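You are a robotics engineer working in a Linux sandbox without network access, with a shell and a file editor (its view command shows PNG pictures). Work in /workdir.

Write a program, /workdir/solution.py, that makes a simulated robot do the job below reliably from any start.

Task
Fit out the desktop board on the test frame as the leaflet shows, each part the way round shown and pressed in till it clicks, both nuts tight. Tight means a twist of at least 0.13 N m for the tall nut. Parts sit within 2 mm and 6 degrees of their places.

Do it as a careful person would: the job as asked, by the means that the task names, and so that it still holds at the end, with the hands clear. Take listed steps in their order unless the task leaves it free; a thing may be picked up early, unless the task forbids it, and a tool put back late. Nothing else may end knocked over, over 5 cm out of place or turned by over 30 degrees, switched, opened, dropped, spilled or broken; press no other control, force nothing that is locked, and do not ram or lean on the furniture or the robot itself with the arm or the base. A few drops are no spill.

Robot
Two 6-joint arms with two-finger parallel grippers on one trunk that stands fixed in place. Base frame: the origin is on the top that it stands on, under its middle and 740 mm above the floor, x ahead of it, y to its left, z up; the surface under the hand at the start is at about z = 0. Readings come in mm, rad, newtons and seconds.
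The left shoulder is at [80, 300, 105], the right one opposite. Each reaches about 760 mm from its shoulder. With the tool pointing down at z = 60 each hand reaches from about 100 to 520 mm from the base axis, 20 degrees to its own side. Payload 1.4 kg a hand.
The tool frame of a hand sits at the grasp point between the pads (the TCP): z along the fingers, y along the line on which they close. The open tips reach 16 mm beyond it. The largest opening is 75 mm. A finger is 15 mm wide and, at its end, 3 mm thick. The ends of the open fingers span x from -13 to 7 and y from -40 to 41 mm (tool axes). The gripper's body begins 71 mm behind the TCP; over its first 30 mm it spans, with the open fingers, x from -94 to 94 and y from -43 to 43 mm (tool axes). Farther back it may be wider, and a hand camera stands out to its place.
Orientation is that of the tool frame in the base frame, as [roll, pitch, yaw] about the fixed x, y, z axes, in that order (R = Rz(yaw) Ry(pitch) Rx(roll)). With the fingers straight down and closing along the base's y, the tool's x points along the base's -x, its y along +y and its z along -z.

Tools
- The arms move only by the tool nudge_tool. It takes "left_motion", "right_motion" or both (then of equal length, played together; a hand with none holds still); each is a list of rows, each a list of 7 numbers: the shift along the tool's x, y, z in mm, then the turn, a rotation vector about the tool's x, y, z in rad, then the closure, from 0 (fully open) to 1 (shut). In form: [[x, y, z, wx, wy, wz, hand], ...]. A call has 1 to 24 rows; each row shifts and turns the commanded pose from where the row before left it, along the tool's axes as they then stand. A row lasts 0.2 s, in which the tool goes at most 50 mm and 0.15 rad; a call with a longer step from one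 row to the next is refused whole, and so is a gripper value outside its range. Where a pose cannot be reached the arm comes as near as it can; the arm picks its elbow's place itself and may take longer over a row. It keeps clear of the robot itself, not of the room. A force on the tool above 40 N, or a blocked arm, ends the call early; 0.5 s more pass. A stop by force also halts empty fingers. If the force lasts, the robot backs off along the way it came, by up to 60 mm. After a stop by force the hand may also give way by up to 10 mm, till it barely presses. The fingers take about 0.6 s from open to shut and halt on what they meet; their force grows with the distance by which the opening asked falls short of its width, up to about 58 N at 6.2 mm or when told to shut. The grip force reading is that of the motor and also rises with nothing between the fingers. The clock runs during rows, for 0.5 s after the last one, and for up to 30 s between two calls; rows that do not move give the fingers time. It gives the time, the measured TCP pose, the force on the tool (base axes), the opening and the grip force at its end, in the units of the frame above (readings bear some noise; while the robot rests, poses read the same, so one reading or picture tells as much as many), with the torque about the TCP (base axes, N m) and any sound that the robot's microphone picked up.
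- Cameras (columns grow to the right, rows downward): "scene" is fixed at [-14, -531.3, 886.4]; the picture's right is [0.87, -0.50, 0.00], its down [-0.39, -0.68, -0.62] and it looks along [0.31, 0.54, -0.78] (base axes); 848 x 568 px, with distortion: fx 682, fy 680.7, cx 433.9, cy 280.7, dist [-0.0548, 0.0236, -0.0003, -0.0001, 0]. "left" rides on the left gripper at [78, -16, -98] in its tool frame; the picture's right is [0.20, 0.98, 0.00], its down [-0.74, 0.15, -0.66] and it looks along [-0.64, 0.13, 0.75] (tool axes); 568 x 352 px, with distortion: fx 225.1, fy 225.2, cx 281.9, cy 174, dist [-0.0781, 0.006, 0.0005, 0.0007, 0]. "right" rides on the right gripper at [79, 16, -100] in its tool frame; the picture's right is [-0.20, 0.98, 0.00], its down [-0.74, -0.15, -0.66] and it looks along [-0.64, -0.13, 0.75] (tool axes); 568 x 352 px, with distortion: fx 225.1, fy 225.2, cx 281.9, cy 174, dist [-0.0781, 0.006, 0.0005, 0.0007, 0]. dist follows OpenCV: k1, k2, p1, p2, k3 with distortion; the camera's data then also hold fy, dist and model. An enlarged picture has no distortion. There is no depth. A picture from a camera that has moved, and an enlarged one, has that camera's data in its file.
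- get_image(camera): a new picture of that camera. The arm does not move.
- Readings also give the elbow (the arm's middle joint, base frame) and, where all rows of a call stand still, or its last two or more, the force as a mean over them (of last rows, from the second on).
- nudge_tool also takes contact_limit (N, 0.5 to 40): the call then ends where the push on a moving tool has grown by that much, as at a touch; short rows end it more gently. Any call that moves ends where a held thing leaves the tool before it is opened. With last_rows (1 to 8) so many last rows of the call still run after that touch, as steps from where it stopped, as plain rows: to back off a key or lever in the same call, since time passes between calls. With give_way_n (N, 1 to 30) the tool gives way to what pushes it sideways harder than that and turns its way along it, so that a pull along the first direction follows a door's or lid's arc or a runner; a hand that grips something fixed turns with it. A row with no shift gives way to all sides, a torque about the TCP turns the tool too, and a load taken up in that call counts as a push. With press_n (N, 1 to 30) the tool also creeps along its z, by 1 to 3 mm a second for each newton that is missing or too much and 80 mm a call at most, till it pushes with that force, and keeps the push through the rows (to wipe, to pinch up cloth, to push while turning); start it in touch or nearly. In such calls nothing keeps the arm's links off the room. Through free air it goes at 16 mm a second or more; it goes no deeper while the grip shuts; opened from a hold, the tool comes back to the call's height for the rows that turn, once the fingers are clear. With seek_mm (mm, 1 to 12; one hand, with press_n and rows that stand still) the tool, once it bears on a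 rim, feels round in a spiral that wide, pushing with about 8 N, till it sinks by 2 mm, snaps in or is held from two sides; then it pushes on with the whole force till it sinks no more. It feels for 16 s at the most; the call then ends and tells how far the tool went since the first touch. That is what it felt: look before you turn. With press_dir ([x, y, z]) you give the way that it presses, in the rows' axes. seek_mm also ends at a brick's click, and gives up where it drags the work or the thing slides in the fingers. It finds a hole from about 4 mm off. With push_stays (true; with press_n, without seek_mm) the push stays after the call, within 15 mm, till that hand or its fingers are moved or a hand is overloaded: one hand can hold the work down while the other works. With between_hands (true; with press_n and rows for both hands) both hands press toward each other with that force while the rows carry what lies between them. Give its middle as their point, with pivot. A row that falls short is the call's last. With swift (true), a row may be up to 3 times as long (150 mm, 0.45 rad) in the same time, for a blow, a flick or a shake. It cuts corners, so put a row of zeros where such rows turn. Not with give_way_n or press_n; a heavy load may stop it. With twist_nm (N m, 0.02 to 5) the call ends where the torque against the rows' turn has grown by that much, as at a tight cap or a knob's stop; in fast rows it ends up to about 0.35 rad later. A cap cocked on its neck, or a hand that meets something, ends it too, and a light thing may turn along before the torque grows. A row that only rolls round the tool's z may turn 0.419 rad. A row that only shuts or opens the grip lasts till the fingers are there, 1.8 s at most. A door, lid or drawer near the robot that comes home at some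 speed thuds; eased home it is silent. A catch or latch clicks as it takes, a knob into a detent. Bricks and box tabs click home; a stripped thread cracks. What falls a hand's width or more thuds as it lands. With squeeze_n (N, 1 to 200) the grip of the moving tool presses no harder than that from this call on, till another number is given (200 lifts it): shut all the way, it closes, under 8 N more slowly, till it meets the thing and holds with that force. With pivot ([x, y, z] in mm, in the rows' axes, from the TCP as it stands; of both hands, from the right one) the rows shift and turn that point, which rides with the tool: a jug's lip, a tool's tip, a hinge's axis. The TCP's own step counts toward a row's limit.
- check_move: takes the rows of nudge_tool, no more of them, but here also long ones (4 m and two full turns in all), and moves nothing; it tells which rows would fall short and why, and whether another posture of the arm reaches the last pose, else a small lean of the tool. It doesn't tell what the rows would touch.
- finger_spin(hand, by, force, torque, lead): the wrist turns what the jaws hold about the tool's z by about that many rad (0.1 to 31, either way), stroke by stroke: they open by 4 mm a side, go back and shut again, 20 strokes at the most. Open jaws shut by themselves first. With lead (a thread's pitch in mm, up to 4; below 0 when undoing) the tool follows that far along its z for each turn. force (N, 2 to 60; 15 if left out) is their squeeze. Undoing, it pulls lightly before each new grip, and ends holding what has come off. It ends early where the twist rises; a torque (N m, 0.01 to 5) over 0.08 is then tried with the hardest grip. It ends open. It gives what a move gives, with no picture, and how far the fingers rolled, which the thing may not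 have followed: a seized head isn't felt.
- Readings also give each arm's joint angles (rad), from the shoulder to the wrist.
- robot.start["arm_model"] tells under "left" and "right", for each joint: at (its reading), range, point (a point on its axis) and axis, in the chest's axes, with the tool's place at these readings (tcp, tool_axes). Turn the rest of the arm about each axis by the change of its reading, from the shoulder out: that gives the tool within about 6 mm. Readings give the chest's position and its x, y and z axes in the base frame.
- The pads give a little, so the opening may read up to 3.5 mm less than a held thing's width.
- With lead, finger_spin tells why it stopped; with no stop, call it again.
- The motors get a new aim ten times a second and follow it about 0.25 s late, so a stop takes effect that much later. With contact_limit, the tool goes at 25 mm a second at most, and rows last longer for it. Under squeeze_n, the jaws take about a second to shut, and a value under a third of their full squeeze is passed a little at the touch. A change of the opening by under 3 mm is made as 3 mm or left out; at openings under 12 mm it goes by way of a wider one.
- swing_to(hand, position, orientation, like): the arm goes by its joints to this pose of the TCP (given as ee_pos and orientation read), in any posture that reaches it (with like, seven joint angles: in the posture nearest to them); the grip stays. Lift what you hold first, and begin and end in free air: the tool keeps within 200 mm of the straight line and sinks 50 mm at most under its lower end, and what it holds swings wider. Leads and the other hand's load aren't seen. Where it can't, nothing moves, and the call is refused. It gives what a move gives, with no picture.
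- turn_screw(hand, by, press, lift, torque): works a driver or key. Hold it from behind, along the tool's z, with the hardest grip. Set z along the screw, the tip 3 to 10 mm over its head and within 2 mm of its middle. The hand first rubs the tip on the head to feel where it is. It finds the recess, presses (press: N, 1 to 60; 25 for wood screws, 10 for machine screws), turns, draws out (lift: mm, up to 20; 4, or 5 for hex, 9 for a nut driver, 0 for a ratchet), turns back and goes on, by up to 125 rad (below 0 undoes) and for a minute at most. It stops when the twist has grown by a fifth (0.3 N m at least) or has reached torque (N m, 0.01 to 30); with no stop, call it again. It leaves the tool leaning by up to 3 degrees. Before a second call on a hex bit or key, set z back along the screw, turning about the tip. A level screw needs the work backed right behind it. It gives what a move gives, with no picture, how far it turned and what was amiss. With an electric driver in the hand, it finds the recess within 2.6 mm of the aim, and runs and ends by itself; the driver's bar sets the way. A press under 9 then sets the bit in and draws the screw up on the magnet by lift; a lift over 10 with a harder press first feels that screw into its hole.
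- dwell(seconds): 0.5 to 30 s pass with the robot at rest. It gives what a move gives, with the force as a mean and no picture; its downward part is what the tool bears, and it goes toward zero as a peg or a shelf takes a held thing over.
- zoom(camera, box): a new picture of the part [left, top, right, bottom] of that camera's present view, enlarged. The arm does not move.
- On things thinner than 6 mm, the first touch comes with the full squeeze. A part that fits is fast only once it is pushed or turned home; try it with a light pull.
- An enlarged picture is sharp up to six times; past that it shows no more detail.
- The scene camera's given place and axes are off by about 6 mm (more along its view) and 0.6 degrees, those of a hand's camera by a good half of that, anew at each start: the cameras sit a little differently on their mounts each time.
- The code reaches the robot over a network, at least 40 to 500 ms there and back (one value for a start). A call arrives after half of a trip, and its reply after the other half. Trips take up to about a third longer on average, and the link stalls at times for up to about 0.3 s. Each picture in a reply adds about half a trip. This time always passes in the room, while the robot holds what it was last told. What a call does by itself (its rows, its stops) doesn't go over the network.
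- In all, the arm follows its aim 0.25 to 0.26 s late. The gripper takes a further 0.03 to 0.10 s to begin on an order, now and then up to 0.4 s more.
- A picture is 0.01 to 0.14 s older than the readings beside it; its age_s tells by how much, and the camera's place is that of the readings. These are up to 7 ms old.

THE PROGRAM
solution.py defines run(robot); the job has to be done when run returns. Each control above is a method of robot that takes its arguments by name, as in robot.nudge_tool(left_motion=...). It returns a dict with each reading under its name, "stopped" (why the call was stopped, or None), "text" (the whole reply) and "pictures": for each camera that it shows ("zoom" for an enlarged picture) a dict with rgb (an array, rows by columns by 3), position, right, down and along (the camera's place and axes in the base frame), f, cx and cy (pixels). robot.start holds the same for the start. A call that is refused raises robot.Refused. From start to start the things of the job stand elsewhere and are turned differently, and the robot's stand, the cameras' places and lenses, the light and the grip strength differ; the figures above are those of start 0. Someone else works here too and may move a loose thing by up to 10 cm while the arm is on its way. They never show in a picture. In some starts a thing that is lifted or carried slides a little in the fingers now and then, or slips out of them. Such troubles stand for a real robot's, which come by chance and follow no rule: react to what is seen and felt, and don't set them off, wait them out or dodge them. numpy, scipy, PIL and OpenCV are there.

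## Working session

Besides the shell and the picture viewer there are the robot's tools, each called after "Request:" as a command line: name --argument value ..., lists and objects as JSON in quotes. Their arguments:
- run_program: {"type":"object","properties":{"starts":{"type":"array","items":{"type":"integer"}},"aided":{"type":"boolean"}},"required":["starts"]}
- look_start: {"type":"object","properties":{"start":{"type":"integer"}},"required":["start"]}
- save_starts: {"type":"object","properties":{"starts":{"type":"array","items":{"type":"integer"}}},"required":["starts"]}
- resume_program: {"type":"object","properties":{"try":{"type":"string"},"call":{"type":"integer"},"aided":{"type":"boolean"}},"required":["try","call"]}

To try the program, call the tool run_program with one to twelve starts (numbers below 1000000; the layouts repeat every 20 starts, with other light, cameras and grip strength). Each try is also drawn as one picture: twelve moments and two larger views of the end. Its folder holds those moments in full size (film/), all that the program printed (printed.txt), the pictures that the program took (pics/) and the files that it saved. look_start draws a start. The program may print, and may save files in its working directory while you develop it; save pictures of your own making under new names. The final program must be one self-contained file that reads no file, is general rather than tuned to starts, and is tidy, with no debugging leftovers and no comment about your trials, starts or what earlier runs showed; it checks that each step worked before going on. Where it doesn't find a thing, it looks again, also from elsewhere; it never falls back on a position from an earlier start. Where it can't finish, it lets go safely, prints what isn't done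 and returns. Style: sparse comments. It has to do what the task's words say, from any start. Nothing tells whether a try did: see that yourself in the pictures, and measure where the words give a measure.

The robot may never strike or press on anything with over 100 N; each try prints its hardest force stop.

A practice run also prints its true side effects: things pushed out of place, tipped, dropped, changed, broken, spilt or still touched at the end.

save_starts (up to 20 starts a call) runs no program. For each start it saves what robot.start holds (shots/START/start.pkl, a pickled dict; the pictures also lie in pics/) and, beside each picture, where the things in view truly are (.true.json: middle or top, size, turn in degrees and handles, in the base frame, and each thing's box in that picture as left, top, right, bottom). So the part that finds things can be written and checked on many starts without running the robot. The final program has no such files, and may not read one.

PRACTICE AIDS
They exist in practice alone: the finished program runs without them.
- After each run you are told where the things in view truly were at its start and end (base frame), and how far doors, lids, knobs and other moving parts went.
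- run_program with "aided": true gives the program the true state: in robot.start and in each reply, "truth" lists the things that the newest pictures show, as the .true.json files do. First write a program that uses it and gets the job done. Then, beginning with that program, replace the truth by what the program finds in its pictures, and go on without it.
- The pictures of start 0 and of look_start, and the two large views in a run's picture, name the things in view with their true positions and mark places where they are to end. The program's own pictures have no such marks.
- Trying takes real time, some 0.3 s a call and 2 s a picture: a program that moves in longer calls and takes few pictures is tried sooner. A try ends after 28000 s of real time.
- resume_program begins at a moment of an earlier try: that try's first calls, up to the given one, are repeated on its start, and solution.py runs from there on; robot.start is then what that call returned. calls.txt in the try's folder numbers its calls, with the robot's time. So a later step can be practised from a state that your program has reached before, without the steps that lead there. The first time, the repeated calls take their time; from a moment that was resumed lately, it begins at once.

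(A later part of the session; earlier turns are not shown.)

```bash
cd /workdir; cat src/a_geom.py src/b_models.py
```

```text
"""Fits out the desktop board: model-based vision, self-calibration, planned grips and felt presses."""
import itertools
import re
from contextlib import suppress
from functools import lru_cache

import cv2
import numpy as np
from scipy.optimize import least_squares
from scipy.spatial import cKDTree
from scipy.spatial.transform import Rotation

PI = np.pi
EX, EY, EZ = np.eye(3)


# ---------------------------------------------------------------- geometry

def spin(axis, a):
    """The turns by angles a about a main axis."""
    a, (i, j) = np.asarray(a, float), ((1, 2), (2, 0), (0, 1))[axis]
    R = np.zeros(a.shape + (3, 3))
    R[..., axis, axis] = 1
    R[..., i, i] = R[..., j, j] = np.cos(a)
    R[..., j, i] = np.sin(a)
    R[..., i, j] = -R[..., j, i]
    return R


def rx(a):
    return spin(0, a)


def ry(a):
    return spin(1, a)


def rz(a):
    return spin(2, a)


def pose(R, p=(0, 0, 0)):
    T = np.zeros(np.broadcast_shapes(np.shape(R)[:-2], np.shape(p)[:-1]) + (4, 4))
    T[..., :3, :3], T[..., :3, 3], T[..., 3, 3] = R, p, 1
    return T


def shift(*p):
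    return pose(np.eye(3), p[0] if len(p) == 1 else p)


def inv(T):
    R = np.swapaxes(T[..., :3, :3], -1, -2)
    return pose(R, -(R @ T[..., :3, 3:])[..., 0])


def app(T, P):
    return np.asarray(P, float) @ T[:3, :3].T + T[:3, 3]


def rmat(v):
    return cv2.Rodrigues(np.array(v, float))[0]


def rvec(R):
    s = np.array([R[2, 1] - R[1, 2], R[0, 2] - R[2, 0], R[1, 0] - R[0, 1]]) / 2
    c, n = (R[0, 0] + R[1, 1] + R[2, 2] - 1) / 2, np.linalg.norm(s)
    if c < -0.9:
        return Rotation.from_matrix(R[:3, :3]).as_rotvec()
    return s * np.arctan2(n, c) / n if n > 1e-12 else s


def step(x):
    return pose(rmat(x[3:6]), x[:3])


def twist(T):
    return np.r_[T[:3, 3], rvec(T)]


def rigid(T):
    """A pose freed of rounding errors."""
    return step(twist(T))


def norm(v):
    return float(np.linalg.norm(v))


def unit(v):
    return np.asarray(v, float) / max(norm(v), 1e-12)


def angle(a, b):
    return float(np.arccos(np.clip(unit(a) @ unit(b), -1, 1)))


def swing(a, b):
    """The shortest turn that takes direction a to b."""
    axis = np.cross(a, b)
    if norm(axis) < 1e-9:
        axis = np.cross(a, EX if abs(unit(a)[0]) < 0.9 else EY)
    return rmat(unit(axis) * angle(a, b))


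def turned(T, R, about):
    """Pose T turned by R (outer axes) about an outer point."""
    return pose(R, about - R @ about) @ T


def gap(A, B):
    return norm(A[:3, 3] - B[:3, 3]), norm(rvec(inv(A) @ B))


def blend(A, B, t):
    return pose(A[:3, :3] @ rmat(t * rvec(inv(A) @ B)), A[:3, 3] + t * (B[:3, 3] - A[:3, 3]))


# ---------------------------------------------------------------- solids

def loft(low, high, colour, top=None, round_=False, faint=False):
    """A convex solid between two polygons. Faint solids hide things but give no edges."""
    return [(np.array(low, float), np.array(high, float), colour, top or colour, round_, faint)]


def prism(outline, a0, a1, colour, axis=2, **style):
    return loft(np.insert(np.array(outline, float), axis, a0, 1), np.insert(np.array(outline, float), axis, a1, 1),
                colour, **style)


def block(x0, x1, y0, y1, z0, z1, colour, **style):
    return prism([(x0, y0), (x1, y0), (x1, y1), (x0, y1)], z0, z1, colour, **style)


def box(x, y, sx, sy, z0, z1, colour, **style):
    return block(x - sx / 2, x + sx / 2, y - sy / 2, y + sy / 2, z0, z1, colour, **style)


def ring(x, y, d, n=20):
    a = np.arange(n) * 2 * PI / n
    return np.c_[x + d / 2 * np.cos(a), y + d / 2 * np.sin(a)]


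def rod(x, y, d, z0, z1, colour, n=20, **style):
    return prism(ring(x, y, d, n), z0, z1, colour, round_=n > 8, **style)


def rounded(x, y, sx, sy, r):
    return [(x + np.sign(np.cos(a)) * (sx / 2 - r) + r * np.cos(a + d),
             y + np.sign(np.sin(a)) * (sy / 2 - r) + r * np.sin(a + d))
            for a in PI / 4 + np.arange(4) * PI / 2 for d in np.linspace(-PI / 4, PI / 4, 4)]


def taper(low, high, z0, z1, colour):
    return loft(np.insert(low, 2, z0, 1), np.insert(high, 2, z1, 1), colour, round_=True)


def wall(axis, a0, a1, inner, outer, z0, z1, bevel, colour, **style):
    """A wall along x (axis 0) or y, bevelled at the top of its inner side."""
    s = np.sign(outer - inner)
    return prism([(inner, z0), (outer, z0), (outer, z1), (inner + s * bevel, z1), (inner, z1 - bevel)],
                 a0, a1, colour, axis, **style)


def slab(outline, y0, y1, colour, **style):
    return prism(outline, y0, y1, colour, 1, **style)


def pocket(x, y, sx, sy, ix, iy, z0, z1, bevel, colour, **style):
    return sum((wall(0, x - sx / 2, x + sx / 2, y + s * iy / 2, y + s * sy / 2, z0, z1, bevel, colour, **style)
                + wall(1, y - sy / 2, y + sy / 2, x + s * ix / 2, x + s * sx / 2, z0, z1, bevel, colour, **style)
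                for s in (-1, 1)), [])


class Shape:
    """A union of convex solids, with its faces and edges. A shiny one shows no reliable colours."""

    def __init__(self, solids, shiny=False):
        self.solids, self.shiny = solids, shiny
        V, N, D, colours, E, faces, smooth, spans = [], [], [], [], [], [], [], []
        v0 = f0 = 0
        for low, high, colour, top, round_, faint in solids:
            n, P = len(low), np.vstack([low, high])
            i, j = np.arange(n), (np.arange(n) + 1) % n
            normals = np.vstack([np.cross(high[j] - low[i], high[i] - low[j]),
                                 np.cross(low[n // 3] - low[0], low[2 * n // 3] - low[0]),
                                 np.cross(high[n // 3] - high[0], high[2 * n // 3] - high[0])])
            points = np.vstack([(low[i] + low[j] + high[i] + high[j]) / 4, low.mean(0), high.mean(0)])
            normals *= np.sign(np.sum(normals * (points - P.mean(0)), 1))[:, None]
            normals /= np.maximum(np.linalg.norm(normals, axis=1), 1e-12)[:, None]
            V.append(P)
            N.append(normals)
            D.append(np.sum(normals * points, 1))
            colours += [colour] * (n + 1) + [top]
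            if not faint:
                E.append(v0 + np.vstack([np.c_[i, j], np.c_[i, j] + n, np.c_[j, j + n]]))
                faces.append(f0 + np.vstack([np.c_[i, 0 * i + n], np.c_[i, 0 * i + n + 1], np.c_[i, j]]))
                smooth += [False] * (2 * n) + [round_] * n
            spans.append((v0, v0 + 2 * n, f0, f0 + n + 2))
            v0, f0 = v0 + 2 * n, f0 + n + 2
        self.V, self.N, self.D = np.vstack(V), np.vstack(N), np.concatenate(D)
        self.colours = np.array(colours, float)
        self.E = np.vstack(E) if E else np.zeros((0, 2), int)
        self.faces = np.vstack(faces) if E else np.zeros((0, 2), int)
        self.smooth = np.array(smooth, bool)
        self.spans = np.array(spans)
        self.starts = self.spans[:, 0]
        self.lows, self.highs = np.minimum.reduceat(self.V, self.starts), np.maximum.reduceat(self.V, self.starts)
        self.low, self.high = self.V.min(0), self.V.max(0)
        self.centre, self.radius = (self.low + self.high) / 2, norm(self.high - self.low) / 2

    @lru_cache(maxsize=64)
    def cloud(self, spacing):
        """Points all over the surface."""
        points = []
        for low, high, *_ in self.solids:
            for i in range(len(low)):
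                a, b, c, d = low[i], low[i - 1], high[i], high[i - 1]
                for p, q, r, s in (a, b, c, d), (a, b, *[low.mean(0)] * 2), (c, d, *[high.mean(0)] * 2):
                    u = np.linspace(0, 1, int(max(norm(q - p), norm(s - r)) / spacing) + 2)[:, None, None]
                    v = np.linspace(0, 1, int(max(norm(r - p), norm(s - q)) / spacing) + 2)[:, None]
                    points.append(((p + u * (q - p)) * (1 - v) + (r + u * (s - r)) * v).reshape(-1, 3))
        points = np.vstack(points)
        points = points[np.argsort(-np.linalg.norm(points - self.centre, axis=1))]
        return points[np.unique(np.round(points / spacing), axis=0, return_index=True)[1]]

    def distance(self, P, reach):
        """How near points P come, up to reach; below zero if one lies inside."""
        P = P[np.all((P > self.low - reach) & (P < self.high + reach), 1)]
        if not len(P):
            return reach
        spans = self.spans[np.all((self.lows < P.max(0) + reach) & (self.highs > P.min(0) - reach), 1), 2:]
        if not len(spans):
            return reach
        counts = spans[:, 1] - spans[:, 0]
        firsts = np.cumsum(counts) - counts
        faces = np.arange(counts.sum()) + np.repeat(spans[:, 0] - firsts, counts)
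        return min(reach, float(np.maximum.reduceat(P @ self.N[faces].T - self.D[faces], firsts, 1).min()))


def clearance(P, scene, reach):
    """How near points P come to a scene, a list of shapes with their poses."""
    low, high = P.min(0), P.max(0)
    for shape, T in scene:
        centre = app(T, shape.centre)
        if norm(centre - np.clip(centre, low, high)) < shape.radius + reach:
            reach = min(reach, shape.distance((P - T[:3, 3]) @ T[:3, :3], max(reach, 0.0)))
    return reach


# ---------------------------------------------------------------- models
# The world frame sits on the middle of the board's top, with the robot's axes. Millimetres throughout.

TABLE_Z, MAT_Z = -29.5, -21.5
BLUE, GREEN, MAT, PINK = (.27, .43, .66), (.33, .58, .36), (.45, .64, .51), (.9, .68, .72)
RED, ORANGE, YELLOW, GOLD = (.85, .28, .24), (.9, .6, .2), (.95, .75, .2), (.85, .75, .42)
WHITE, CREAM, STEEL, GREY = (.9, .88, .85), (.88, .85, .72), (.75, .73, .7), (.62, .62, .63)
SLATE, BROWN, DARK, BLACK = (.47, .46, .45), (.4, .3, .22), (.27, .27, .28), (.14, .14, .14)
CORNERS = list(itertools.product((-1, 1), repeat=2))
CPU_X, CPU_Y, STUD_Y = 8, -18, (-58, 22)
MAT_X, MAT_SIZE = -10, (280, 760)


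def board_model():
    solids = prism(rounded(0, 0, 170, 202, 3), -1.6, 0, BLUE, round_=True)
    solids += prism(rounded(0, 0, 200, 236, 7.5), -18.2, -10.7, GREY, round_=True)
    solids += box(CPU_X, CPU_Y, 43.8, 43.8, 0, 4, DARK) + box(CPU_X, CPU_Y, 31, 31, 4, 4.05, GOLD)
    for u, v in CORNERS:
        solids += wall(0, CPU_X + u * 10.1, CPU_X + u * 21.9, CPU_Y + v * 19, CPU_Y + v * 21.9, 4, 6.6, 1.2, DARK)
        solids += wall(1, CPU_Y + v * 10.1, CPU_Y + v * 21.9, CPU_X + u * 19, CPU_X + u * 21.9, 4, 6.6, 1.2, DARK)
        solids += rod(80 * u, 96 * v, 5.3, 0, 0.6, STEEL, 12)
    solids += prism([(-22, 12), (-12.8, 12), (-22, 2.8)], 0, 0.05, ORANGE) + box(30, -80.5, 10, 3, 0, 0.05, ORANGE)
    for y in STUD_Y:
        solids += rod(CPU_X, y, 7, 0, 7.5, STEEL, 12, faint=True) + rod(CPU_X, y, 4, 7.5, 18.7, STEEL, 12)
        solids += taper(ring(CPU_X, y, 4, 12), ring(CPU_X, y, 2.2, 12), 18.7, 19.9, STEEL)
    for x in -46, -71:
        solids += box(x, -24, 1.8, 133.4, 0, 1, DARK, faint=True)
        for s in -1, 1:
            solids += wall(1, -90.7, 42.7, x + s * 0.9, x + s * 3.5, 0, 7.45, 1.2, WHITE)
            solids += wall(0, x - 3.45, x + 3.45, s * 66.7 - 24, s * 72.85 - 24, 0, 17.1, 2.7, CREAM)
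    for *size, height, colour in ((8, 66, 89.4, 7.2, 85, 1.95, 9.6, ORANGE), (38, 92, 29.5, 7.2, 24.5, 1.95, 9.6, WHITE),
                                  (68, 25, 8.55, 14.5, 4.6, 10.5, 9.1, CREAM), (30, -90, 56, 14, 51.3, 9.4, 11.05, WHITE),
                                  (68, -38, 8.6, 16, 5.3, 12.7, 12.5, (.5, .55, .6))):
        solids += pocket(*size, 0, height, 1.2, colour) + box(*size[:2], *size[4:], 0, 2, DARK, faint=True)
    solids += box(-52, 84, 22, 22, 0, 4.45, WHITE)
    for y in range(-44, 7, 10):
        solids += box(44, y, 7.6, 7.6, 0, 5.5, SLATE)
    for x, y in (52, 44), (42, 44), (72, -6), (56, -68), (46, -68):
        solids += rod(x, y, 6.5, 0, 7.55, (.5, .58, .7), 12, top=WHITE)
    for x, y in (53.2, 16.9), (28.6, 41.6), (-69.8, 86.3), (70.7, 79.1):
        solids += box(x, y, 7.1, 7.1, 0, 0.8, DARK)
    return solids


def bench_model():
    """The mat with the test frame's foot and the holders."""
    solids = prism(rounded(MAT_X, 0, *MAT_SIZE, 8), TABLE_Z, MAT_Z, BROWN, top=MAT, round_=True)
    solids += box(0, 0, 208, 246, MAT_Z, -17.5, DARK, faint=True)
    for u, v in CORNERS:
        solids += box(91 * u, 123 * v, 33, 8, MAT_Z, -12, DARK, faint=True)
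    for *size, top in ((15, 250, 19.4, 145.6, 8.2, 133.9, -8.4), (-35, 250, 19.4, 145.6, 8.2, 133.9, -8.4),
                       (60, -315, 63.5, 21.5, 51.4, 9.3, -13), (-70, -315, 17.3, 24.7, 5.3, 12.5, -12.5),
                       (-70, -245, 16.6, 22.5, 4.6, 10.6, -14.5)):
        solids += pocket(*size, MAT_Z, top, 0.5, PINK)
    for *size, top in ((20, -180, 96, 14, -14.5), (10, -187, 50, 7.5, -8.3), (60, -250, 37, 14, -14.5),
                       (-95, 175, 24, 24, -13.5)):
        solids += box(*size, MAT_Z, top, PINK, faint=True)
    for y in 250, 305:
        solids += rod(-95, y, 3.3, MAT_Z, -9.5, STEEL, 12)
    return solids + box(-137.2, 317, 14.1, 82, MAT_Z, MAT_Z + 0.05, CREAM, faint=True)


def room_model():
    """The table, and the space behind the mat where the leaflet stands."""
    return (block(-600, 600, -900, 900, TABLE_Z - 200, TABLE_Z, SLATE, faint=True),
            slab([(150, TABLE_Z), (600, TABLE_Z), (600, 250), (240, 250)], -900, 900, WHITE, faint=True))


def stand_model():
    """The robot's own fixed parts, in its base frame."""
    solids = rod(15, 0, 150, 0, 90, GREY, 8, faint=True) + rod(15, 0, 80, 90, 900, GREY, 8, faint=True)
    for y in -300, 300:
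        solids += box(60, y, 76, 205, 0, 22, DARK, faint=True) + rod(60, y, 100, 22, 135, DARK, 8, faint=True)
    return solids


FINGER = ((16, 6, -4.6, 0, 2.6), (8, 6.5, -12.2, 0, 3.9), (-2, 6.5, -20.8, 0.1, 5.55), (-14, 6.5, -31.9, 0.95, 8.15),
          (-28, 6.5, -44.1, 1.7, 14.15), (-42, 6.5, -62.7, 2.85, 19.9), (-52, 6.5, -95, 3, 25), (-67, 6.5, -95, 3, 25))
TIP = FINGER[0][0]


def finger_model(side, opening, sweep=0.0):
    cuts = [[(x, side * (opening / 2 + y), z)
             for x, y in ((front, inner), (back, inner), (back, outer + sweep), (front, outer + sweep))]
            for z, front, back, inner, outer in FINGER]
    return sum((loft(a, b, BLACK, faint=b[0][2] < -42) for a, b in zip(cuts, cuts[1:])), [])


def body_model(side):
    y = 16 * side
    return (block(-95, 14, -47, 47, -86, -59, BLACK, faint=True) + rod(-44, 0, 62, -145, -86, BLACK, 8, faint=True)
            + block(-97, -73, -22, 22, -112, -86, BLACK, faint=True)
            + block(-15, 75, min(y, 0) - 6, max(y, 0) + 6, -122, -108, BLACK, faint=True)
            + block(73, 105, y - 16, y + 16, -127, -91, BLACK, faint=True))


@lru_cache(maxsize=256)
def hand_model(side, opening, own=False, slack=0.0):
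    """A gripper in its tool frame, with the room it takes to open by slack; for its own camera, without the camera."""
    return Shape(finger_model(-1, opening, slack / 2) + finger_model(1, opening, slack / 2)
                 + body_model(side)[:1 if own else None])


def finger_cloud():
    finger = Shape(finger_model(1, 0))
    return np.vstack([P[(P[:, 2] > z0) & (P[:, 2] <= z1)] for P, z0, z1 in (
        (finger.cloud(2.5), 4, 99), (finger.cloud(5), -25, 4), (finger.cloud(11), -99, -25))])


BOARD, BENCH, STAND = Shape(board_model()), Shape(bench_model()), Shape(stand_model())
TABLE, BACKDROP = map(Shape, room_model())
FIXTURES, HOLDERS = Shape(BOARD.solids + BENCH.solids), Shape(BENCH.solids[1:])
FINGER_CLOUD, BODY_CLOUD = finger_cloud(), {side: Shape(body_model(side)).cloud(14) for side in (-1, 1)}
HERE = np.eye(4)


def hand_cloud(side, opening):
    finger = FINGER_CLOUD + opening / 2 * EY
    return np.vstack([finger, finger * [1, -1, 1], BODY_CLOUD[side]])


def ground(x, y):
    on_mat = (abs(x - MAT_X) < MAT_SIZE[0] / 2) & (abs(y) < MAT_SIZE[1] / 2)
    return np.select([(abs(x) < 87) & (abs(y) < 103), (abs(x) < 102) & (abs(y) < 120), on_mat], [2, -8, MAT_Z], TABLE_Z)
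```

```bash
cd /workdir; cat src/c_parts.py
```

```text
# ---------------------------------------------------------------- parts
# A part's frame has the axes that it has when fitted, and sits at the middle of its foot.

UP, DOWN, FACES, ENDS = np.eye(3), rx(PI), [rx(PI / 2), rx(-PI / 2)], [ry(PI / 2), ry(-PI / 2)]
LEVEL = rz(np.arange(12) * PI / 12)[..., 0]


class Grip:
    """A way to hold a part: the tool's pose G in the part's frame, and the width between the pads."""

    def __init__(self, G, width, cost, fits, least, plain=None):
        self.G, self.width, self.cost, self.fits, self.least, self.plain = G, width, cost, fits, least, plain or self

    def moved(self, G):
        return Grip(G, self.width, self.cost, self.fits, self.least, self.plain)


def pinches(point, axes, width, reaches=(8, 4.5), cost=0.0, fits=False, least=None):
    """Grips from all round a closing axis, whose fingertips reach so far beyond the point."""
    grips = []
    for y, k, reach, flip in itertools.product(np.reshape(axes, (-1, 3)), range(24), reaches, (1, -1)):
        z = rmat(y * k * PI / 12) @ (EY if y[2] else -EZ)
        G = pose(np.c_[np.cross(flip * y, z), flip * y, z], point) @ shift(1, 0, reach - TIP)
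        grips.append(Grip(G, width, cost + 0.08 * (reaches[0] - reach), fits, least or width))
    return grips


class Part:
    """A thing to fit, at one of its seats; its foot meets the socket entry mm above the seat.

    It looks alike when turned about z by one of its turns. Rests are the ways it may lie, holders where it may stand.
    It is pushed in with up to first_push N as it is carried, and then in its holds or, without any, on its top.
    """
    name, solids, grips, seats, rests, holders, holds = "", [], [], [], [UP], [], []
    turns, entry, lean, drop, rolls, shiny, snaps, first_push = 1, 0.0, 0.7, 0.0, [0], False, True, 36

    def __init__(self):
        self.shape, self.twins = Shape(self.solids, self.shiny), pose(rz(np.arange(self.turns) * 2 * PI / self.turns))
        self.T = self.spread = self.seat = self.holder = self.in_hand = self.grip = None
        self.sole = self.shape.V[self.shape.V[:, 2] < 0.1] * (self.turns < 8)
        self.guesses = []
        self.lost = self.planted = self.clicked = self.done = False

    def above(self, height):
        return self.seat @ shift(0, 0, height)

    @property
    def now(self):
        return self.T if self.holder is None else self.holder.tool @ self.in_hand

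    def offset(self):
        """How far the foot is beside its seat and above it, and how much the part leans."""
        T = max((inv(self.seat) @ self.T @ twin for twin in self.twins), key=lambda T: T[0, 0])
        miss = app(T, self.sole) - self.sole
        return np.hypot(miss[:, 0], miss[:, 1]).max(), miss[:, 2].max(), angle(T[:3, 2], EZ)

    def entered(self):
        aside, above, lean = self.offset()
        return aside < 1.7 and above < self.entry - 0.7 and lean < 0.14

    def outline(self, T=None):
        return app(self.now if T is None else T, self.shape.cloud(self.shape.radius / 2))


class Processor(Part):
    name, seats, holders, entry = "processor", [(CPU_X, CPU_Y, 4)], [(-95, 175, -13.5)], 2.6
    solids = (prism([(-18.75, -18.75), (18.75, -18.75), (18.75, 18.75), (-12.75, 18.75), (-18.75, 12.75)], 0, 1.4, GREEN)
              + prism([(-12.75, 18.75), (-18.75, 12.75), (-18.75, 7.75), (-7.75, 18.75)], 1.4, 1.45, ORANGE)
              + prism(rounded(1, -1, 28.1, 28.1, 3), 1.4, 3.95, STEEL, round_=True))
    grips, drop, snaps, first_push = pinches((0, 0, 0.6), [EX, EY], 37.5, (1.6,), fits=True), 1.5, False, 0


class Cooler(Part):
    name, seats, turns, entry, snaps, first_push = "cooler", [(CPU_X, CPU_Y, 8.2)], 2, 11, False, 14
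    solids = box(0, 0, 54, 54, 0, 30, STEEL, top=GREY) + box(0, 0, 16, 94, 0.15, 3.05, STEEL)
    for y in -40, 40:
        solids += rod(0, y, 5.1, 3.05, 3.1, DARK, 12)
    for u, v in CORNERS:
        solids += box(22.6 * u, 26.2 * v, 8.6, 1.5, 30, 34, DARK) + box(26.2 * u, 22.6 * v, 1.5, 8.6, 30, 34, DARK)
    grips = pinches((0, 0, 23), EX, 54, (7,), fits=True) + pinches((0, 0, 23), EY, 54, (7,), 0.3, True)


class Nut(Part):
    name, seats, turns, entry, lean, shiny = "nut", [(CPU_X, y, 11.2) for y in STUD_Y], 24, 8.7, 0.2, True
    rests, holders, first_push = [ry(1.5), ry(1.25), ry(1.8), UP, DOWN], [(-95, y, MAT_Z) for y in (250, 305)], 0
    solids = rod(0, 0, 11, 0, 32, STEEL) + rod(0, 0, 17.8, 32, 43.9, STEEL) + rod(0, 0, 4.7, -0.05, 43.95, DARK, 12)
    grips = pinches((0, 0, 38), LEVEL, 17.8, (7, 4.5), fits=True)
    for z in 22, 13, 5:
        grips += pinches((0, 0, z), LEVEL, 11, (8, 4.5, 3), (22 - z) / 30)


class Fan(Part):
    name, seats, turns, entry, first_push = "fan", [(CPU_X, CPU_Y, 38.2)], 4, 3.8, 22
    solids = (prism(rounded(0, 0, 50, 50, 3), 0, 15, BLACK, top=(.2, .2, .2), round_=True)
              + rod(0, 0, 46.8, 15, 15.03, BLACK, 28) + rod(0, 0, 19.1, 15, 15.06, RED))
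    grips = pinches((0, 0, 9.5), [EX, EY], 50, (5.5,), fits=True)


class Memory(Part):
    name, seats, entry, first_push = "memory stick", [(-46, -24, 1.5), (-71, -24, 1.5)], 15.6, 14
    rests, holders = ENDS, [(x, 250, MAT_Z) for x in (15, -35)]
    holds = [pinches((0, y, 24), EX, 6.6, (7,)) for y in (-53, 53)]
    solids = (box(0, 0, 1.3, 133, 0, 31, GREEN) + box(0, 0, 6.6, 126, 7.3, 32, RED)
              + box(0, 37, 5.5, 38.2, 32, 32.05, WHITE) + box(0, 37, 6.7, 38.2, 13.2, 27.1, WHITE))
    grips = pinches((0, 0, 24), EX, 6.6, (8,), fits=True) + pinches((0, 0, 16), EZ, 32, (4,), 1.0)
    for y in -35, 35:
        grips += pinches((0, y, 24), EX, 6.6, (8,), 0.4) + pinches((0, y, 16), EZ, 32, (4, 2.5), 1.2)


class Power(Part):
    name, seats, rests, holders, entry = "power module", [(30, -90, 2)], [UP] + FACES, [(60, -315, MAT_Z)], 9
    solids = (prism([(-25.5, -4.2), (25.5, -4.2), (25.5, 4.2), (-21.8, 4.2), (-25.5, 0.5)], 0, 9.25, WHITE)
              + box(0, 0, 52, 11.2, 9.25, 15, WHITE) + block(-23, 23, -5.35, -1.2, 15, 37.9, BLACK)
              + prism(rounded(0, 2.6, 40.4, 5.3, 2.2), 15, 35.9, ORANGE, round_=True))
    grips = (pinches((0, 0, 28), EY, 10.6, (8,), fits=True) + pinches((0, -3, 28), EX, 46, (6, 2.5), 0.5, True)
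             + pinches((0, 0, 9), EX, 52, (7, 4, 2.5), 0.2))
    for x in -15, 15:
        grips += pinches((x, 0, 9), EY, 11, (6,), 0.4) + pinches((x, -2.5, 19), EZ, 38, (6, 2.5), 0.8)
    holds = [[grip for grip in grips if grip.fits]]


class Boot(Part):
    name, seats, rests, holders, turns, entry = "boot stick", [(68, -38, 3)], ENDS[:1], [(-70, -315, MAT_Z)], 2, 9.5
    waist, cap = rounded(0, 0, 9, 18, 2.9), rounded(0, 0, 6.6, 15.6, 1.7)
    solids = (box(0, 0, 4.55, 12, 0, 9.9, STEEL) + taper(cap, waist, 9.9, 11.1, YELLOW)
              + taper(waist, waist, 11.1, 46.75, YELLOW) + taper(waist, cap, 46.75, 48, YELLOW))
    grips = (pinches((0, 0, 39), EX, 9, (8,), fits=True) + pinches((0, 0, 39), EY, 18, (8, 3.5), 0.3, True)
             + pinches((0, 0, 18), EX, 9, cost=0.3) + pinches((0, 0, 18), EY, 18, (8, 3.5), 0.3))
    holds = [[grip for grip in grips if grip.fits]]


class Beeper(Part):
    name, seats, holders, turns, entry = "beeper", [(68, 25, 2)], [(-70, -245, MAT_Z)], 2, 7
    rests = [ry(lean) @ rz(roll) for lean in (1.35, 1.57, 1.9) for roll in (0, 0.8, 1.6, 2.4)] + [UP, DOWN]
    rolls = np.arange(4) * PI / 4
    solids = box(0, 0, 4, 9.9, 0, 11.6, BLACK) + rod(0, 0, 12, 11.6, 22.5, BLACK) + rod(0, 0, 2.5, 22.5, 22.55, WHITE, 12)
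    grips = (pinches((0, 0, 17.5), LEVEL, 12, (4.5,), fits=True) + pinches((0, 0, 17.5), LEVEL, 12, (3,), 0.2)
             + pinches((0, 0, 4.3), LEVEL, 10.8, (4, 2.5), 0.2, least=4))


class Graphics(Part):
    name, seats, rests, holders, entry = "graphics card", [(8, 66, 2.5)], FACES, [(20, -180, MAT_Z)], 7.1
    solids = (block(-42, 28.6, -0.8, 0.8, 0, 5.4, GOLD) + block(31.4, 42, -0.8, 0.8, 0, 5.4, GOLD)
              + box(0, 0, 84, 1.6, 5.4, 7.8, GREEN) + block(-72.2, 68, -0.8, 0.8, 7.8, 60, GREEN)
              + block(-44.4, 27.7, -10.7, -0.8, 14, 56.7, BLACK) + block(56, 68, -9.2, -0.8, 19.7, 45.8, BLUE)
              + block(68, 69.3, -15.3, 1.2, 7.9, 67.7, STEEL))
    grips = pinches((0, -4.95, 49), EY, 11.5, (8,), fits=True) + pinches((-8, -4.95, 21), EY, 11.5, (8,), 0.3)
    for x in -28, -8, 15:
        grips += pinches((x, 0, 30), EZ, 60, (6, 3), 0.6) + pinches((x, -7, 35.3), EZ, 42.7, (4.5,), 0.3)
    for x in -58, 42:
        grips += pinches((x, 0, 50), EY, 1.6, (8,), 1.0)
    grips += pinches((-57, 0, 33.9), EZ, 52.2, (6, 3), 1.8)
    holds = [pinches((x, -4.95, 49), EY, 11.5, (8,)) for x in (-28, 20)]


class Tester(Part):
    name, seats, rests, holders, entry = "test card", [(38, 92, 2.7)], FACES, [(60, -250, MAT_Z)], 7.2
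    solids = (block(-12, 2.75, -0.8, 0.8, 0, 5.2, GOLD) + block(5.3, 12, -0.8, 0.8, 0, 5.2, GOLD)
              + box(0, 0, 24, 1.6, 5.2, 7.75, RED) + slab(rounded(-2, 31.6, 56, 47.7, 2), -0.8, 0.8, RED, round_=True)
              + block(-16, 12, -7.1, -0.8, 33.7, 52.5, BLACK) + block(-12, 8, -2, -0.8, 12.3, 28.2, BLACK))
    grips = (pinches((0, -3.15, 45), EY, 7.9, (8,), fits=True) + pinches((-2, -0.6, 20), EY, 2.8, (7,), 0.4)
             + pinches((-4, 0, 27.7), EZ, 55.5, (5, 2.5), 1.0))
    for z in 18, 32:
        grips += pinches((-2, 0, z), EX, 56, (5, 2.5), 0.6)
    holds = [[grip for grip in grips if grip.fits]]


KINDS = Processor, Cooler, Nut, Nut, Fan, Memory, Memory, Power, Boot, Beeper, Graphics, Tester
```

```bash
cd /workdir; cat src/d_vision.py src/e_find.py
```

```text
# ---------------------------------------------------------------- vision

POSE_NOISE = np.repeat([0.4, 0.002], 3)


def shading(normals):
    return 0.68 + 0.32 * normals[:, 2:]


class Camera:
    """A pinhole camera at pose C."""

    def __init__(self, C, f, size=(568, 352), c=None):
        self.C, self.f, self.size = C, f, np.array(size, float)
        self.c = self.size / 2 if c is None else np.array(c, float)

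    def pixels(self, P):
        return P[..., :2] / np.maximum(P[..., 2:], 1.0) * self.f + self.c

    def project(self, P):
        return self.pixels(app(inv(self.C), P))

    def inside(self, uv, margin=0.0):
        return np.all((uv >= margin) & (uv <= self.size - 1 - margin), -1)

    def cast(self, uv, scene):
        """For each pixel the depth, the index in the scene, the colour and the normal of what it shows."""
        rays = np.c_[(uv - self.c) / self.f, np.ones(len(uv))]
        depth, which = np.full(len(uv), 1e5), np.full(len(uv), -1)
        colour, normal = np.full((len(uv), 3), np.nan), np.zeros((len(uv), 3))
        if not len(uv):
            return depth, which, colour, normal
        first, last = uv.min(0), uv.max(0)
        for k, (shape, T) in enumerate(scene):
            M = inv(self.C) @ T
            P = app(M, shape.V)
            corners = self.pixels(P)
            low, high = np.minimum.reduceat(corners, shape.starts), np.maximum.reduceat(corners, shape.starts)
            shown = np.all((low <= last) & (high >= first), 1) & (np.maximum.reduceat(P[:, 2], shape.starts) > 1)
            N = shape.N @ M[:3, :3].T
            D = shape.D + N @ M[:3, 3]
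            for s in np.flatnonzero(shown):
                f0, f1 = shape.spans[s][2:]
                i = np.flatnonzero((uv[:, 0] >= low[s, 0]) & (uv[:, 0] <= high[s, 0])
                                   & (uv[:, 1] >= low[s, 1]) & (uv[:, 1] <= high[s, 1]))
                if not len(i):
                    continue
                slope = rays[i] @ N[f0:f1].T
                t = D[f0:f1] / np.where(slope == 0, 1e-12, slope)
                entry = np.where(slope < 0, t, -1e9)
                face, near = entry.argmax(1), entry.max(1)
                hit = (near <= np.where(slope >= 0, t, 1e9).min(1)) & (near > 0) & (near < depth[i] + 1e-4)
                i, face = i[hit], face[hit] + f0
                depth[i], which[i], colour[i] = near[hit], k, shape.colours[face]
                normal[i] = shape.N[face] @ T[:3, :3].T
        return depth, which, colour * shading(normal), normal


class View(Camera):
    """An undistorted picture. Views of one stand share the error of their pose, whose spread is doubt."""

    def __init__(self, picture, C, gain=1.0):
        rgb = np.ascontiguousarray(picture["rgb"])
        super().__init__(C, float(picture["f"]), rgb.shape[1::-1], (picture["cx"], picture["cy"]))
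        if picture.get("dist") is not None:
            K = np.array([[self.f, 0, self.c[0]], [0, self.f, self.c[1]], [0, 0, 1]])
            rgb = cv2.undistort(rgb, K, np.array(picture["dist"], float))
        self.rgb = cv2.GaussianBlur(rgb.astype(np.float32) * np.float32(gain / 255), (0, 0), 0.7)
        self.stand, self.doubt, self.rough = object(), np.diag(POSE_NOISE * 1.5), C
        self.own, self.others = [], []

    def hidden_by(self):
        return [(shape, self.C @ T) for shape, T in self.own] + self.others

    def read(self, uv):
        uv = np.asarray(uv, np.float32)
        flat = uv.reshape(-1, 2)
        padded = np.resize(flat, (len(flat) // 512 + 1, 512, 2))
        out = cv2.remap(self.rgb, padded, None, cv2.INTER_LINEAR, borderMode=cv2.BORDER_REPLICATE)
        return out.reshape(-1, 3)[:len(flat)].reshape(*uv.shape[:-1], 3)


class Edges:
    """Points on the visible edges of the first thing in a scene, and the picture's edges near them."""

    def __init__(self, view, scene, spacing=5.0, most=900):
        shape, T = scene[0]
        self.view, M = view, inv(view.C) @ T
        front = (shape.N @ inv(M)[:3, 3] > shape.D)[shape.faces].sum(1)
        P = app(M, shape.V)
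        e = np.flatnonzero((front > 0) & ~(shape.smooth & (front == 2)) & (P[shape.E, 2].min(1) > 20))
        ends = view.pixels(P)[shape.E[e]]
        run = ends[:, 1] - ends[:, 0]
        length = np.linalg.norm(run, axis=1)
        count = np.minimum(length / spacing + np.arange(len(e)) * 0.618 % 1, 600).astype(int)
        k = np.repeat(np.arange(len(e)), count)
        t = (np.arange(len(k)) - np.repeat(np.cumsum(count) - count, count) + 0.5) / count[k]
        ab = shape.E[e[k]]
        X = shape.V[ab[:, 0]] * (1 - t[:, None]) + shape.V[ab[:, 1]] * t[:, None]
        Q = app(M, X)
        uv, n = view.pixels(Q), run[k][:, ::-1] * [1, -1] / length[k, None]
        i = np.flatnonzero(view.inside(uv, 4))
        if len(i) > 2 * most:
            i = i[np.linspace(0, len(i) - 1, 2 * most).astype(int)]
        m = len(i)
        depth, which, colour, normal = view.cast(np.vstack([uv[i], uv[i] + 1.2 * n[i], uv[i] - 1.2 * n[i]]), scene)
        z, a, b = Q[i, 2], slice(m, 2 * m), slice(2 * m, 3 * m)
        contrast = colour[a] - colour[b]
        strength = np.nan_to_num(np.linalg.norm(contrast, axis=1), nan=0.25)
        crease = np.sum(normal[a] * normal[b], 1) < 0.85
        jump = abs(depth[a] - depth[b]) > 2.5
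        covered = ((which[a] > 0) & (depth[a] < z - 2)) | ((which[b] > 0) & (depth[b] < z - 2))
        keep = (depth[:m] > z - 0.15) & ~covered & ((which[a] == 0) | (which[b] == 0))
        keep &= (strength > 0.03) | crease | jump
        i = i[keep]
        self.X, self.uv, self.n, self.ends, self.t = X[i], uv[i], n[i], ab[i], t[i]
        self.contrast = np.nan_to_num(contrast[keep]) * (not shape.shiny)
        self.weight = np.clip(0.25 + 2.5 * strength[keep], 0, 1)
        self.scale = view.f / max(float(np.median(z)) if m else 1e3, 1.0)

    def rate(self, g, i=slice(None)):
        """How well colour gradients g (points by candidates by 3) pass for these edges, from 0 to 1."""
        size = np.linalg.norm(g, axis=-1) + 1e-6
        want = np.linalg.norm(self.contrast[i], axis=1)[:, None] + 1e-6
        agree = np.einsum("ikc,ic->ik", g, self.contrast[i]) / size / want
        sure = np.clip((want - 0.1) / 0.3, 0, 0.9)
        return size / (size + 0.03 + 0.08 * want) * (1 - sure + sure * np.clip(agree, 0, 1))

    def search(self, reach):
        reach = int(np.clip(np.ceil(reach), 3, 80))
        s = np.arange(-reach - 2, reach + 3.0)
        line, along = self.uv[:, None] + s[:, None] * self.n[:, None], self.n[:, None, ::-1] * [1.3, -1.3]
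        profile = (self.view.read(line - along) + self.view.read(line) + self.view.read(line + along)) / 3
        g = profile[:, 2:] - profile[:, :-2]
        size = np.linalg.norm(g, axis=2)
        a, b, c = size[:, :-2], size[:, 1:-1], size[:, 2:]
        score = np.where((b > a) & (b >= c) & (b > 0.018) & self.view.inside(line[:, 2:-2], 1),
                         self.rate(g[:, 1:-1]), 0)
        offset = s[2:-2] + np.clip(0.5 * (a - c) / np.minimum(a - 2 * b + c, -1e-9), -0.5, 0.5)
        best = np.argsort(-score * np.exp(-0.5 * (offset / reach) ** 2), 1)[:, :4]
        self.score = np.take_along_axis(score, best, 1)
        self.aims = np.sum(self.uv * self.n, 1)[:, None] + np.take_along_axis(offset, best, 1)
        return self

    def pull(self, M, blur):
        """Weighted misfits in pixels at the camera-from-thing pose M, and their slopes for a small step of M."""
        Q = app(M, self.X)
        miss = np.sum(self.view.pixels(Q) * self.n, 1)[:, None] - self.aims
        like = self.score ** 2 * np.exp(-0.5 * (miss / blur) ** 2)
        total = like.sum(1)
        g = np.c_[self.n, -np.sum(self.n * Q[:, :2], 1) / Q[:, 2]] * (self.view.f / Q[:, 2:]) @ M[:3, :3]
        return (np.sum(like * miss, 1) / (total + 1e-12), self.weight * total / (total + 0.04),
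                np.c_[g, np.cross(self.X, g)])

    def match(self, M, blur=1.3):
        """The weight of the points that lie on an edge of the picture, and that of all."""
        miss = np.sum(self.view.pixels(app(M, self.X)) * self.n, 1)[:, None] - self.aims
        hit = np.max(np.minimum(self.score / 0.55, 1) * np.exp(-0.5 * (miss / blur) ** 2), 1, initial=0)
        return np.array([hit @ self.weight, self.weight.sum()])

    def slide(self, reach):
        """The shift in the picture, of up to reach pixels, that puts most points on edges."""
        if len(self.X) < 10:
            return np.zeros(2)
        i = np.linspace(0, len(self.X) - 1, min(len(self.X), 260)).astype(int)
        stride = max(1.0, reach / 16)
        grid = np.arange(-reach, reach + 0.1, stride)
        moves = np.stack(np.meshgrid(grid, grid), -1).reshape(-1, 2)
        at, n = self.uv[i, None] + moves, self.n[i, None] * max(1.0, 0.7 * stride)
        fit = self.rate(self.view.read(at + n) - self.view.read(at - n), i) * self.view.inside(at)
        total = self.weight[i] @ fit ** 2
        return moves[np.argmax(total * (1 - 0.06 * np.sum(moves ** 2, 1) / reach ** 2))]


def solve(edges, relative, x, blurs):
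    """Gauss-Newton: the values x, of unit spread, for which relative(x) lays the edges on the pictures."""
    for blur in blurs:
        now = relative(x)
        moved = np.array([relative(x + 1e-4 * d) for d in np.eye(len(x))])
        H, b = np.eye(len(x)), x.copy()
        for k, (e, M) in enumerate(zip(edges, now)):
            if len(e.X):
                D = inv(M) @ moved[:, k]
                px = max(blur * e.scale, 0.9)
                miss, weight, J = e.pull(M, px)
                J = J @ np.c_[D[:, :3, 3], D[:, 2, 1], D[:, 0, 2], D[:, 1, 0]].T / 1e-4
                weight = weight / (1.2 + 0.6 * px) ** 2
                H, b = H + J.T @ (J * weight[:, None]), b + J.T @ (miss * weight)
        x = x - np.linalg.solve(H, b)
    return x, np.linalg.inv(H)


def stages(start, end=0.25):
    """Blurs in mm, from coarse to fine."""
    return np.geomspace(max(start, end), end, 2 + int(np.log(max(start / end, 1)) / np.log(1.9)))


def share(matches):
    hit, total = np.sum([np.zeros(2), *matches], 0)
    return hit / (total + 3)


def fit_camera(view, doubt, blur, scene):
    """Moves a view so that the fixtures lie on its picture. Gives the share of edges met, and the covariance."""
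    start, x = view.C, np.zeros(6)
    for b in stages(blur, 0.3):
        edges = Edges(view, [(FIXTURES, HERE)] + scene + view.hidden_by())
        x, covariance = solve([edges.search(2.5 * b * edges.scale)], lambda x: [inv(start @ step(doubt @ x))], x,
                              [b, b, 0.8 * b, 0.6 * b])
        view.C = start @ step(doubt @ x)
    return share([edges.match(inv(view.C))]), doubt @ covariance @ doubt.T


def greenness(rgb):
    return np.log((rgb[..., 1] + 0.02) / (np.maximum(rgb[..., 0], rgb[..., 2]) + 0.02))


def plane(low, high, cell, z):
    x, y = np.meshgrid(*(np.arange(a, b, cell) for a, b in zip(low, high)), indexing="ij")
    return np.stack([x, y, np.broadcast_to(z, x.shape)], -1)


def find_mat(view):
    """Where the green mat with the test frame on it seems to lie, as a level pose."""
    cell, span = 4.0, np.array([200, 300])
    P = plane(-span - 220, span + 220, cell, MAT_Z)
    uv = view.project(P)
    seen = np.clip((greenness(view.read(uv)) - 0.07) / 0.04, -1, 1) * view.inside(uv)
    best = []
    for yaw in np.radians(np.arange(-18, 19, 2)):
        x, y = np.moveaxis(plane(-span, span, cell, 0) @ rz(yaw), -1, 0)[:2]
        green = (ground(x, y) == MAT_Z) & ((abs(x) > 104) | (abs(y) > 124))
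        score = cv2.matchTemplate(seen.astype(np.float32), np.where(green, 1, -0.5).astype(np.float32), cv2.TM_CCORR)
        i = np.unravel_index(score.argmax(), score.shape)
        best.append((score[i], yaw, *(np.array(i) * cell - 220)))
    _, yaw, x, y = max(best)
    return pose(rz(yaw), (x, y, 0))


# ---------------------------------------------------------------- finding parts

def alike(rgb, colour):
    """How well pixels pass for a colour, from 0 to 1."""
    d = np.log(rgb + 0.08) - np.log(np.asarray(colour, np.float32) + 0.08)
    light = (d[..., 0] + d[..., 1] + d[..., 2]) / 3
    tint = d[..., 0] ** 2 + d[..., 1] ** 2 + d[..., 2] ** 2 - 3 * light ** 2
    vivid = np.ptp(colour, axis=-1)
    return 1 / (1 + light ** 2 / 0.2 + tint / (0.02 + 0.35 * vivid ** 2)) ** 1.5


def spread_of(T, move, lift, lean, turn):
    """The spread of a pose, along and about level and upright axes."""
    return np.kron(np.eye(2), T[:3, :3].T) * [move, move, lift, lean, lean, turn]


class Fit:
    """A shape's pose T, fitted to views together with their own poses.

    With anchor, the views are also laid on the fixtures. A held shape moves with the camera of the stand rider.
    Blur makes small things seem bigger or smaller, so each stand may misjudge the shape's distance.
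    """

    def __init__(self, shape, T, spread, views, scene, blur, anchor=False, rider=None, finest=0.25):
        self.shape, self.views, self.scene = shape, views, scene
        stands = {view.stand: view for view in views}
        centre = shift(shape.centre)
        rays = np.array([app(inv(view.rough) @ T, shape.centre) for view in views]) * 0.5 / shape.radius
        depths = [6 + 6 * len(stands) + list(stands).index(view.stand) for view in views]

        def poses(x):
            moves = {stand: view.rough @ step(view.doubt @ x[6 * k + 6:6 * k + 12]) @ inv(view.rough)
                     for k, (stand, view) in enumerate(stands.items())}
            part = moves.get(rider, HERE) @ T @ centre @ step(spread @ x[:6]) @ inv(centre)
            return part, [moves[view.stand] @ view.rough for view in views]

        def relative(x):
            part, cameras = poses(x)
            back = inv(np.array(cameras))
            return np.concatenate([pose(UP, rays * x[depths, None]) @ back @ part, back][:1 + anchor])

        def settle(x):
            self.T, self.cameras = poses(x)
            for view, C in zip(views, self.cameras):
                view.C = C

        x = np.zeros(6 + 7 * len(stands))
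        for b in stages(blur, finest):
            settle(x)
            edges = [Edges(view, self.stack(view), 4, 400) for view in views]
            if anchor:
                edges += [Edges(view, self.stack(view, 1), 6, 400) for view in views]
            x, covariance = solve([e.search(2.5 * b * e.scale) for e in edges], relative, x, [b, b, 0.8 * b, 0.6 * b])
        settle(x)
        matches = [e.match(M) for e, M in zip(edges, relative(x))]
        self.edges, self.anchored = share(matches[:len(views)]), share(matches[len(views):])
        self.spread = spread @ np.linalg.cholesky(covariance[:6, :6])
        self.colours = self.colour_share()
        self.quality = self.edges * self.colours ** 0.5

    def stack(self, view, first=0):
        things = [(self.shape, self.T), (FIXTURES, HERE)]
        return [things[first], things[1 - first]] + self.scene + view.hidden_by()

    def colour_share(self):
        """How much better the shape's colours explain the pictures than what is behind it, patch by patch."""
        scores, tints = [], []
        for view in self.views:
            corners = np.clip(view.project(app(self.T, self.shape.V)), 0, view.size - 1)
            uv = np.stack(np.meshgrid(*np.linspace(corners.min(0), corners.max(0), 44).T), -1).reshape(-1, 2)
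            _, which, colour, normal = view.cast(uv, self.stack(view))
            shown = (which == 0) & view.inside(uv, 2)
            rgb, behind = view.read(uv[shown]), view.cast(uv[shown], self.stack(view)[1:])[2]
            own, other = alike(rgb, colour[shown]), np.nan_to_num(alike(rgb, behind))
            scores.append(1.3 * own / (own + 0.3 + other * (1 - alike(behind, colour[shown]) ** 2).clip(0, 1)))
            tints.append(np.round((colour / shading(normal))[shown] @ [100, 1e4, 1e6]))
        _, patch, sizes = np.unique(np.concatenate(tints), return_inverse=True, return_counts=True)
        weights = (np.minimum(sizes / 8, 1) * sizes ** -0.6)[patch]
        return float(np.nan_to_num(np.concatenate(scores), nan=0.5) @ weights / (weights.sum() + 1e-9))


class Relief:
    """Maps of edges and colours at a stack of heights over the bench, from views taken from above."""
    CELL, LAYER, BINS = 2.0, 3.0, 6
    PALETTE = np.array([GREEN, ORANGE, WHITE, STEEL, BLACK, RED, YELLOW, GOLD, BLUE], np.float32)

    def __init__(self, views, low, high):
        self.P = plane(low, high, self.CELL, 0).astype(np.float32)
        self.P[..., 2] = cv2.GaussianBlur(ground(self.P[..., 0], self.P[..., 1]), (0, 0), 6)
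        self.views, self.layers = views, {}
        self.sources = [self.source(view) for view in views]

    @staticmethod
    def source(view):
        """The picture, smoothed to the maps' grain, and how much each pixel counts."""
        uv = np.stack(np.meshgrid(*(np.arange(0, n, 8.0) for n in view.size)), -1)
        rays = np.insert((uv - view.c) / view.f, 2, 1, -1) @ view.C[:3, :3].T
        steep = np.clip(-rays[..., 2] / np.linalg.norm(rays, axis=-1), 0, 1)
        clear = (view.cast(uv.reshape(-1, 2), view.hidden_by())[1] < 0).reshape(steep.shape)
        clear = cv2.erode(clear.astype(np.uint8), np.ones((3, 3)), borderValue=0)
        weight = cv2.resize((clear * steep ** 6).astype(np.float32), view.rgb.shape[1::-1])
        return np.dstack([cv2.GaussianBlur(view.rgb, (0, 0), 0.5 * view.f / (view.C[2, 3] - MAT_Z)), weight])

    def layer(self, k):
        if k not in self.layers:
            total = np.zeros((self.BINS + len(self.PALETTE), *self.P.shape[:2]), np.float32)
            weights = np.full(self.P.shape[:2], 0.02, np.float32)
            for view, source in zip(self.views, self.sources):
                uv = view.project(self.P + k * self.LAYER * EZ).astype(np.float32)
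                flat = cv2.remap(source, uv, None, cv2.INTER_LINEAR)
                j, i, m, n = cv2.boundingRect(np.uint8(flat[..., 3] > 0.02))
                if min(m, n) > 3:
                    window = np.s_[..., i:i + n, j:j + m]
                    rgb, weight = flat[i:i + n, j:j + m, :3], flat[window[1:] + (3,)]
                    total[window] += weight * np.array(self.edge_maps(rgb) + self.colour_maps(rgb))
                    weights[window] += weight
            self.layers[k] = np.uint8(255 * total / weights)
        return self.layers[k]

    def colour_maps(self, rgb):
        other = 0.3 + alike(rgb, PINK) + 0.5 * alike(rgb, MAT)
        return [1.3 * own / (own + other) for own in (alike(rgb, colour) for colour in self.PALETTE)]

    def edge_maps(self, rgb):
        sharp = np.log(rgb + 0.15)
        sharp -= 0.8 * cv2.GaussianBlur(sharp, (0, 0), 2)
        gx, gy = (cv2.Sobel(sharp, -1, 1 - k, k, scale=0.25) for k in (1, 0))
        xx, xy, yy = (np.einsum("ijc,ijc->ij", a, b) for a, b in ((gx, gx), (gx, gy), (gy, gy)))
        total = xx + yy + 1e-9
        strength = total / (total + 0.04)
        return [strength * ((xx * c * c + 2 * xy * c * s + yy * s * s) / total) ** 3
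                for c, s in rz(np.arange(self.BINS) * PI / self.BINS)[:, :2, 0].astype(np.float32)]

    def pattern(self, shape, T):
        """What a lying shape shows from above: edge points with their directions, and points with their colours."""
        size, P, tints = 4 * shape.radius + 60, [], []
        uv = plane((0, 0), (size, size), 2 + shape.radius / 6, 0)[..., :2].reshape(-1, 2)
        for lean in rx(0.45), rx(-0.45), ry(0.45), ry(-0.45), UP:
            camera = Camera(pose(lean) @ pose(DOWN, (0, 0, 2000)), 4000, (size, size))
            depth, which, colour, normal = camera.cast(uv, [(shape, T)])
            P.append(app(camera.C, np.insert((uv - camera.c) / camera.f, 2, 1, 1) * depth[:, None])[which == 0])
            tints.append(np.linalg.norm((colour / shading(normal))[which == 0, None] - self.PALETTE, axis=-1).argmin(1))
        P, tints, edges = np.vstack(P), np.concatenate(tints), Edges(camera, [(shape, T)], 3 + shape.radius / 6)
        patches = [np.flatnonzero(tints == k) for k in np.unique(tints)]
        i = np.concatenate([i[np.linspace(0, len(i) - 1, int(1.3 * len(i) ** 0.4)).astype(int)] for i in patches])
        j = np.searchsorted(np.cumsum(edges.weight), np.linspace(0, 0.999, 70) * edges.weight.sum())
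        X, n = app(T, edges.X[j]), edges.n[j] @ camera.C[:3, :2].T
        around = np.vstack([X + 5 * n, X - 5 * n])
        around = around[cKDTree(P[:, :2]).query(around[:, :2])[0] > 4][::2]
        nearest = tints[cKDTree(P).query(around)[1]]
        return X, np.arctan2(n[:, 1], n[:, 0]), P[i], tints[i] + self.BINS, around, nearest + self.BINS

    def mean(self, P, channels):
        """The mean of the maps at points P, for each place of their origin."""
        total = np.zeros(self.P.shape[:2], np.uint16)
        rows, columns = total.shape
        for (i, j, k), channel in zip(np.rint(P / [self.CELL, self.CELL, self.LAYER]).astype(int), channels):
            if abs(i) < rows and abs(j) < columns:
                total[max(-i, 0):rows - max(i, 0), max(-j, 0):columns - max(j, 0)] += self.layer(
                    max(k, 0))[channel, max(i, 0):rows - max(-i, 0), max(j, 0):columns - max(-j, 0)]
        return total / np.float32(255 * len(P))

    def free(self, scene):
        """Where no thing of a scene lies."""
        taken = np.zeros(self.P.shape[:2], np.uint8)
        for shape, T in scene:
            V = np.int32(np.rint((app(T, shape.V) - self.P[0, 0])[:, 1::-1] / self.CELL))
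            for v0, v1, *_ in shape.spans:
                cv2.fillConvexPoly(taken, cv2.convexHull(V[v0:v1]), 1)
        return taken == 0

    def guesses(self, part, allowed, count):
        """The likeliest poses of a part whose middle lies where allowed."""
        found, shape = [], part.shape
        for rest in part.rests:
            T = pose(rest, -rest @ shape.centre)
            T[2, 3] -= app(T, shape.V)[:, 2].min()
            X, directions, P, tints, around, nearest = self.pattern(shape, T)
            span = 2 * PI / (part.turns if abs(rest[2, 2]) > 0.99 else 1)
            n = int(span * np.max(np.linalg.norm(X[:, :2], axis=1)) / 4.5) + 1
            for yaw in np.arange(n) * span / n:
                bins = np.rint((directions + yaw) * self.BINS / PI).astype(int) % self.BINS
                colours = self.mean(P @ rz(-yaw), tints) - 0.6 * self.mean(around @ rz(-yaw), nearest)
                score = self.mean(X @ rz(-yaw), bins) * colours * allowed
                for _ in range(3):
                    _, best, _, (j, i) = cv2.minMaxLoc(score)
                    found.append((best, pose(rz(yaw), self.P[i, j]) @ T))
                    cv2.circle(score, (j, i), 8, 0, -1)
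        kept = []
        for best, T in sorted(found, key=lambda f: -f[0]):
            near = [gap(T @ shift(shape.centre), K @ shift(shape.centre)) for _, K in kept]
            near = [turn for distance, turn in near if distance < 12]
            if len(kept) < count and len(near) < 4 and min(near, default=PI) > 0.6:
                kept.append((best, T))
        return [T for _, T in kept]


def best_views(views, shape, T, scene, count):
    """The views that show a thing best."""
    P, rated = app(T, shape.cloud(shape.radius / 2)), []
    for view in views:
        Q = app(inv(view.C), P)
        uv = view.pixels(Q)
        shown = np.mean(view.inside(uv, 4) & (view.cast(uv, scene + view.hidden_by())[0] > Q[:, 2] - 4))
        if shown > 0.15:
            rated.append((shown * view.f * (view.C[2, 3] - T[2, 3]) / norm(Q.mean(0)) ** 2, view))
    return [view for _, view in sorted(rated, key=lambda r: -r[0])[:count]]


def try_pose(shape, T, views, scene, blur=2.5, finest=0.7):
    """A fit from a rough pose, marked down where it floats or sinks into something."""
    fit = Fit(shape, T, spread_of(T, blur + 1, blur + 1, 0.25, 0.2), views, scene, blur, finest=finest)
    room = clearance(app(fit.T, shape.cloud(4)), scene + [(FIXTURES, HERE)], 20)
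    fit.quality *= np.interp(room, [-9, -5, 4, 10], [0.4, 1, 1, 0.5])
    return fit


def search(part, relief, scene, allowed):
    """Fits of a part in its holders and at its likeliest other places, the best first."""
    allowed = allowed * relief.free(scene[1:]) * np.where(relief.free([(HOLDERS, HERE)]), 1, 0.7).astype(np.float32)
    guesses = [pose(rz(turn), holder) for holder in part.holders for turn in (0, PI)[:1 + part.turns % 2]]
    guesses = [T for T in guesses if clearance(app(T, part.shape.centre)[None], scene[1:], 1) > 0]
    guesses += relief.guesses(part, allowed, 12 if part.shape.radius < 30 else 6)
    fits = [try_pose(part.shape, T, views, scene) for T in guesses
            if (views := best_views(relief.views, part.shape, T, scene, 3))]
    return sorted(fits, key=lambda fit: -fit.quality)
```

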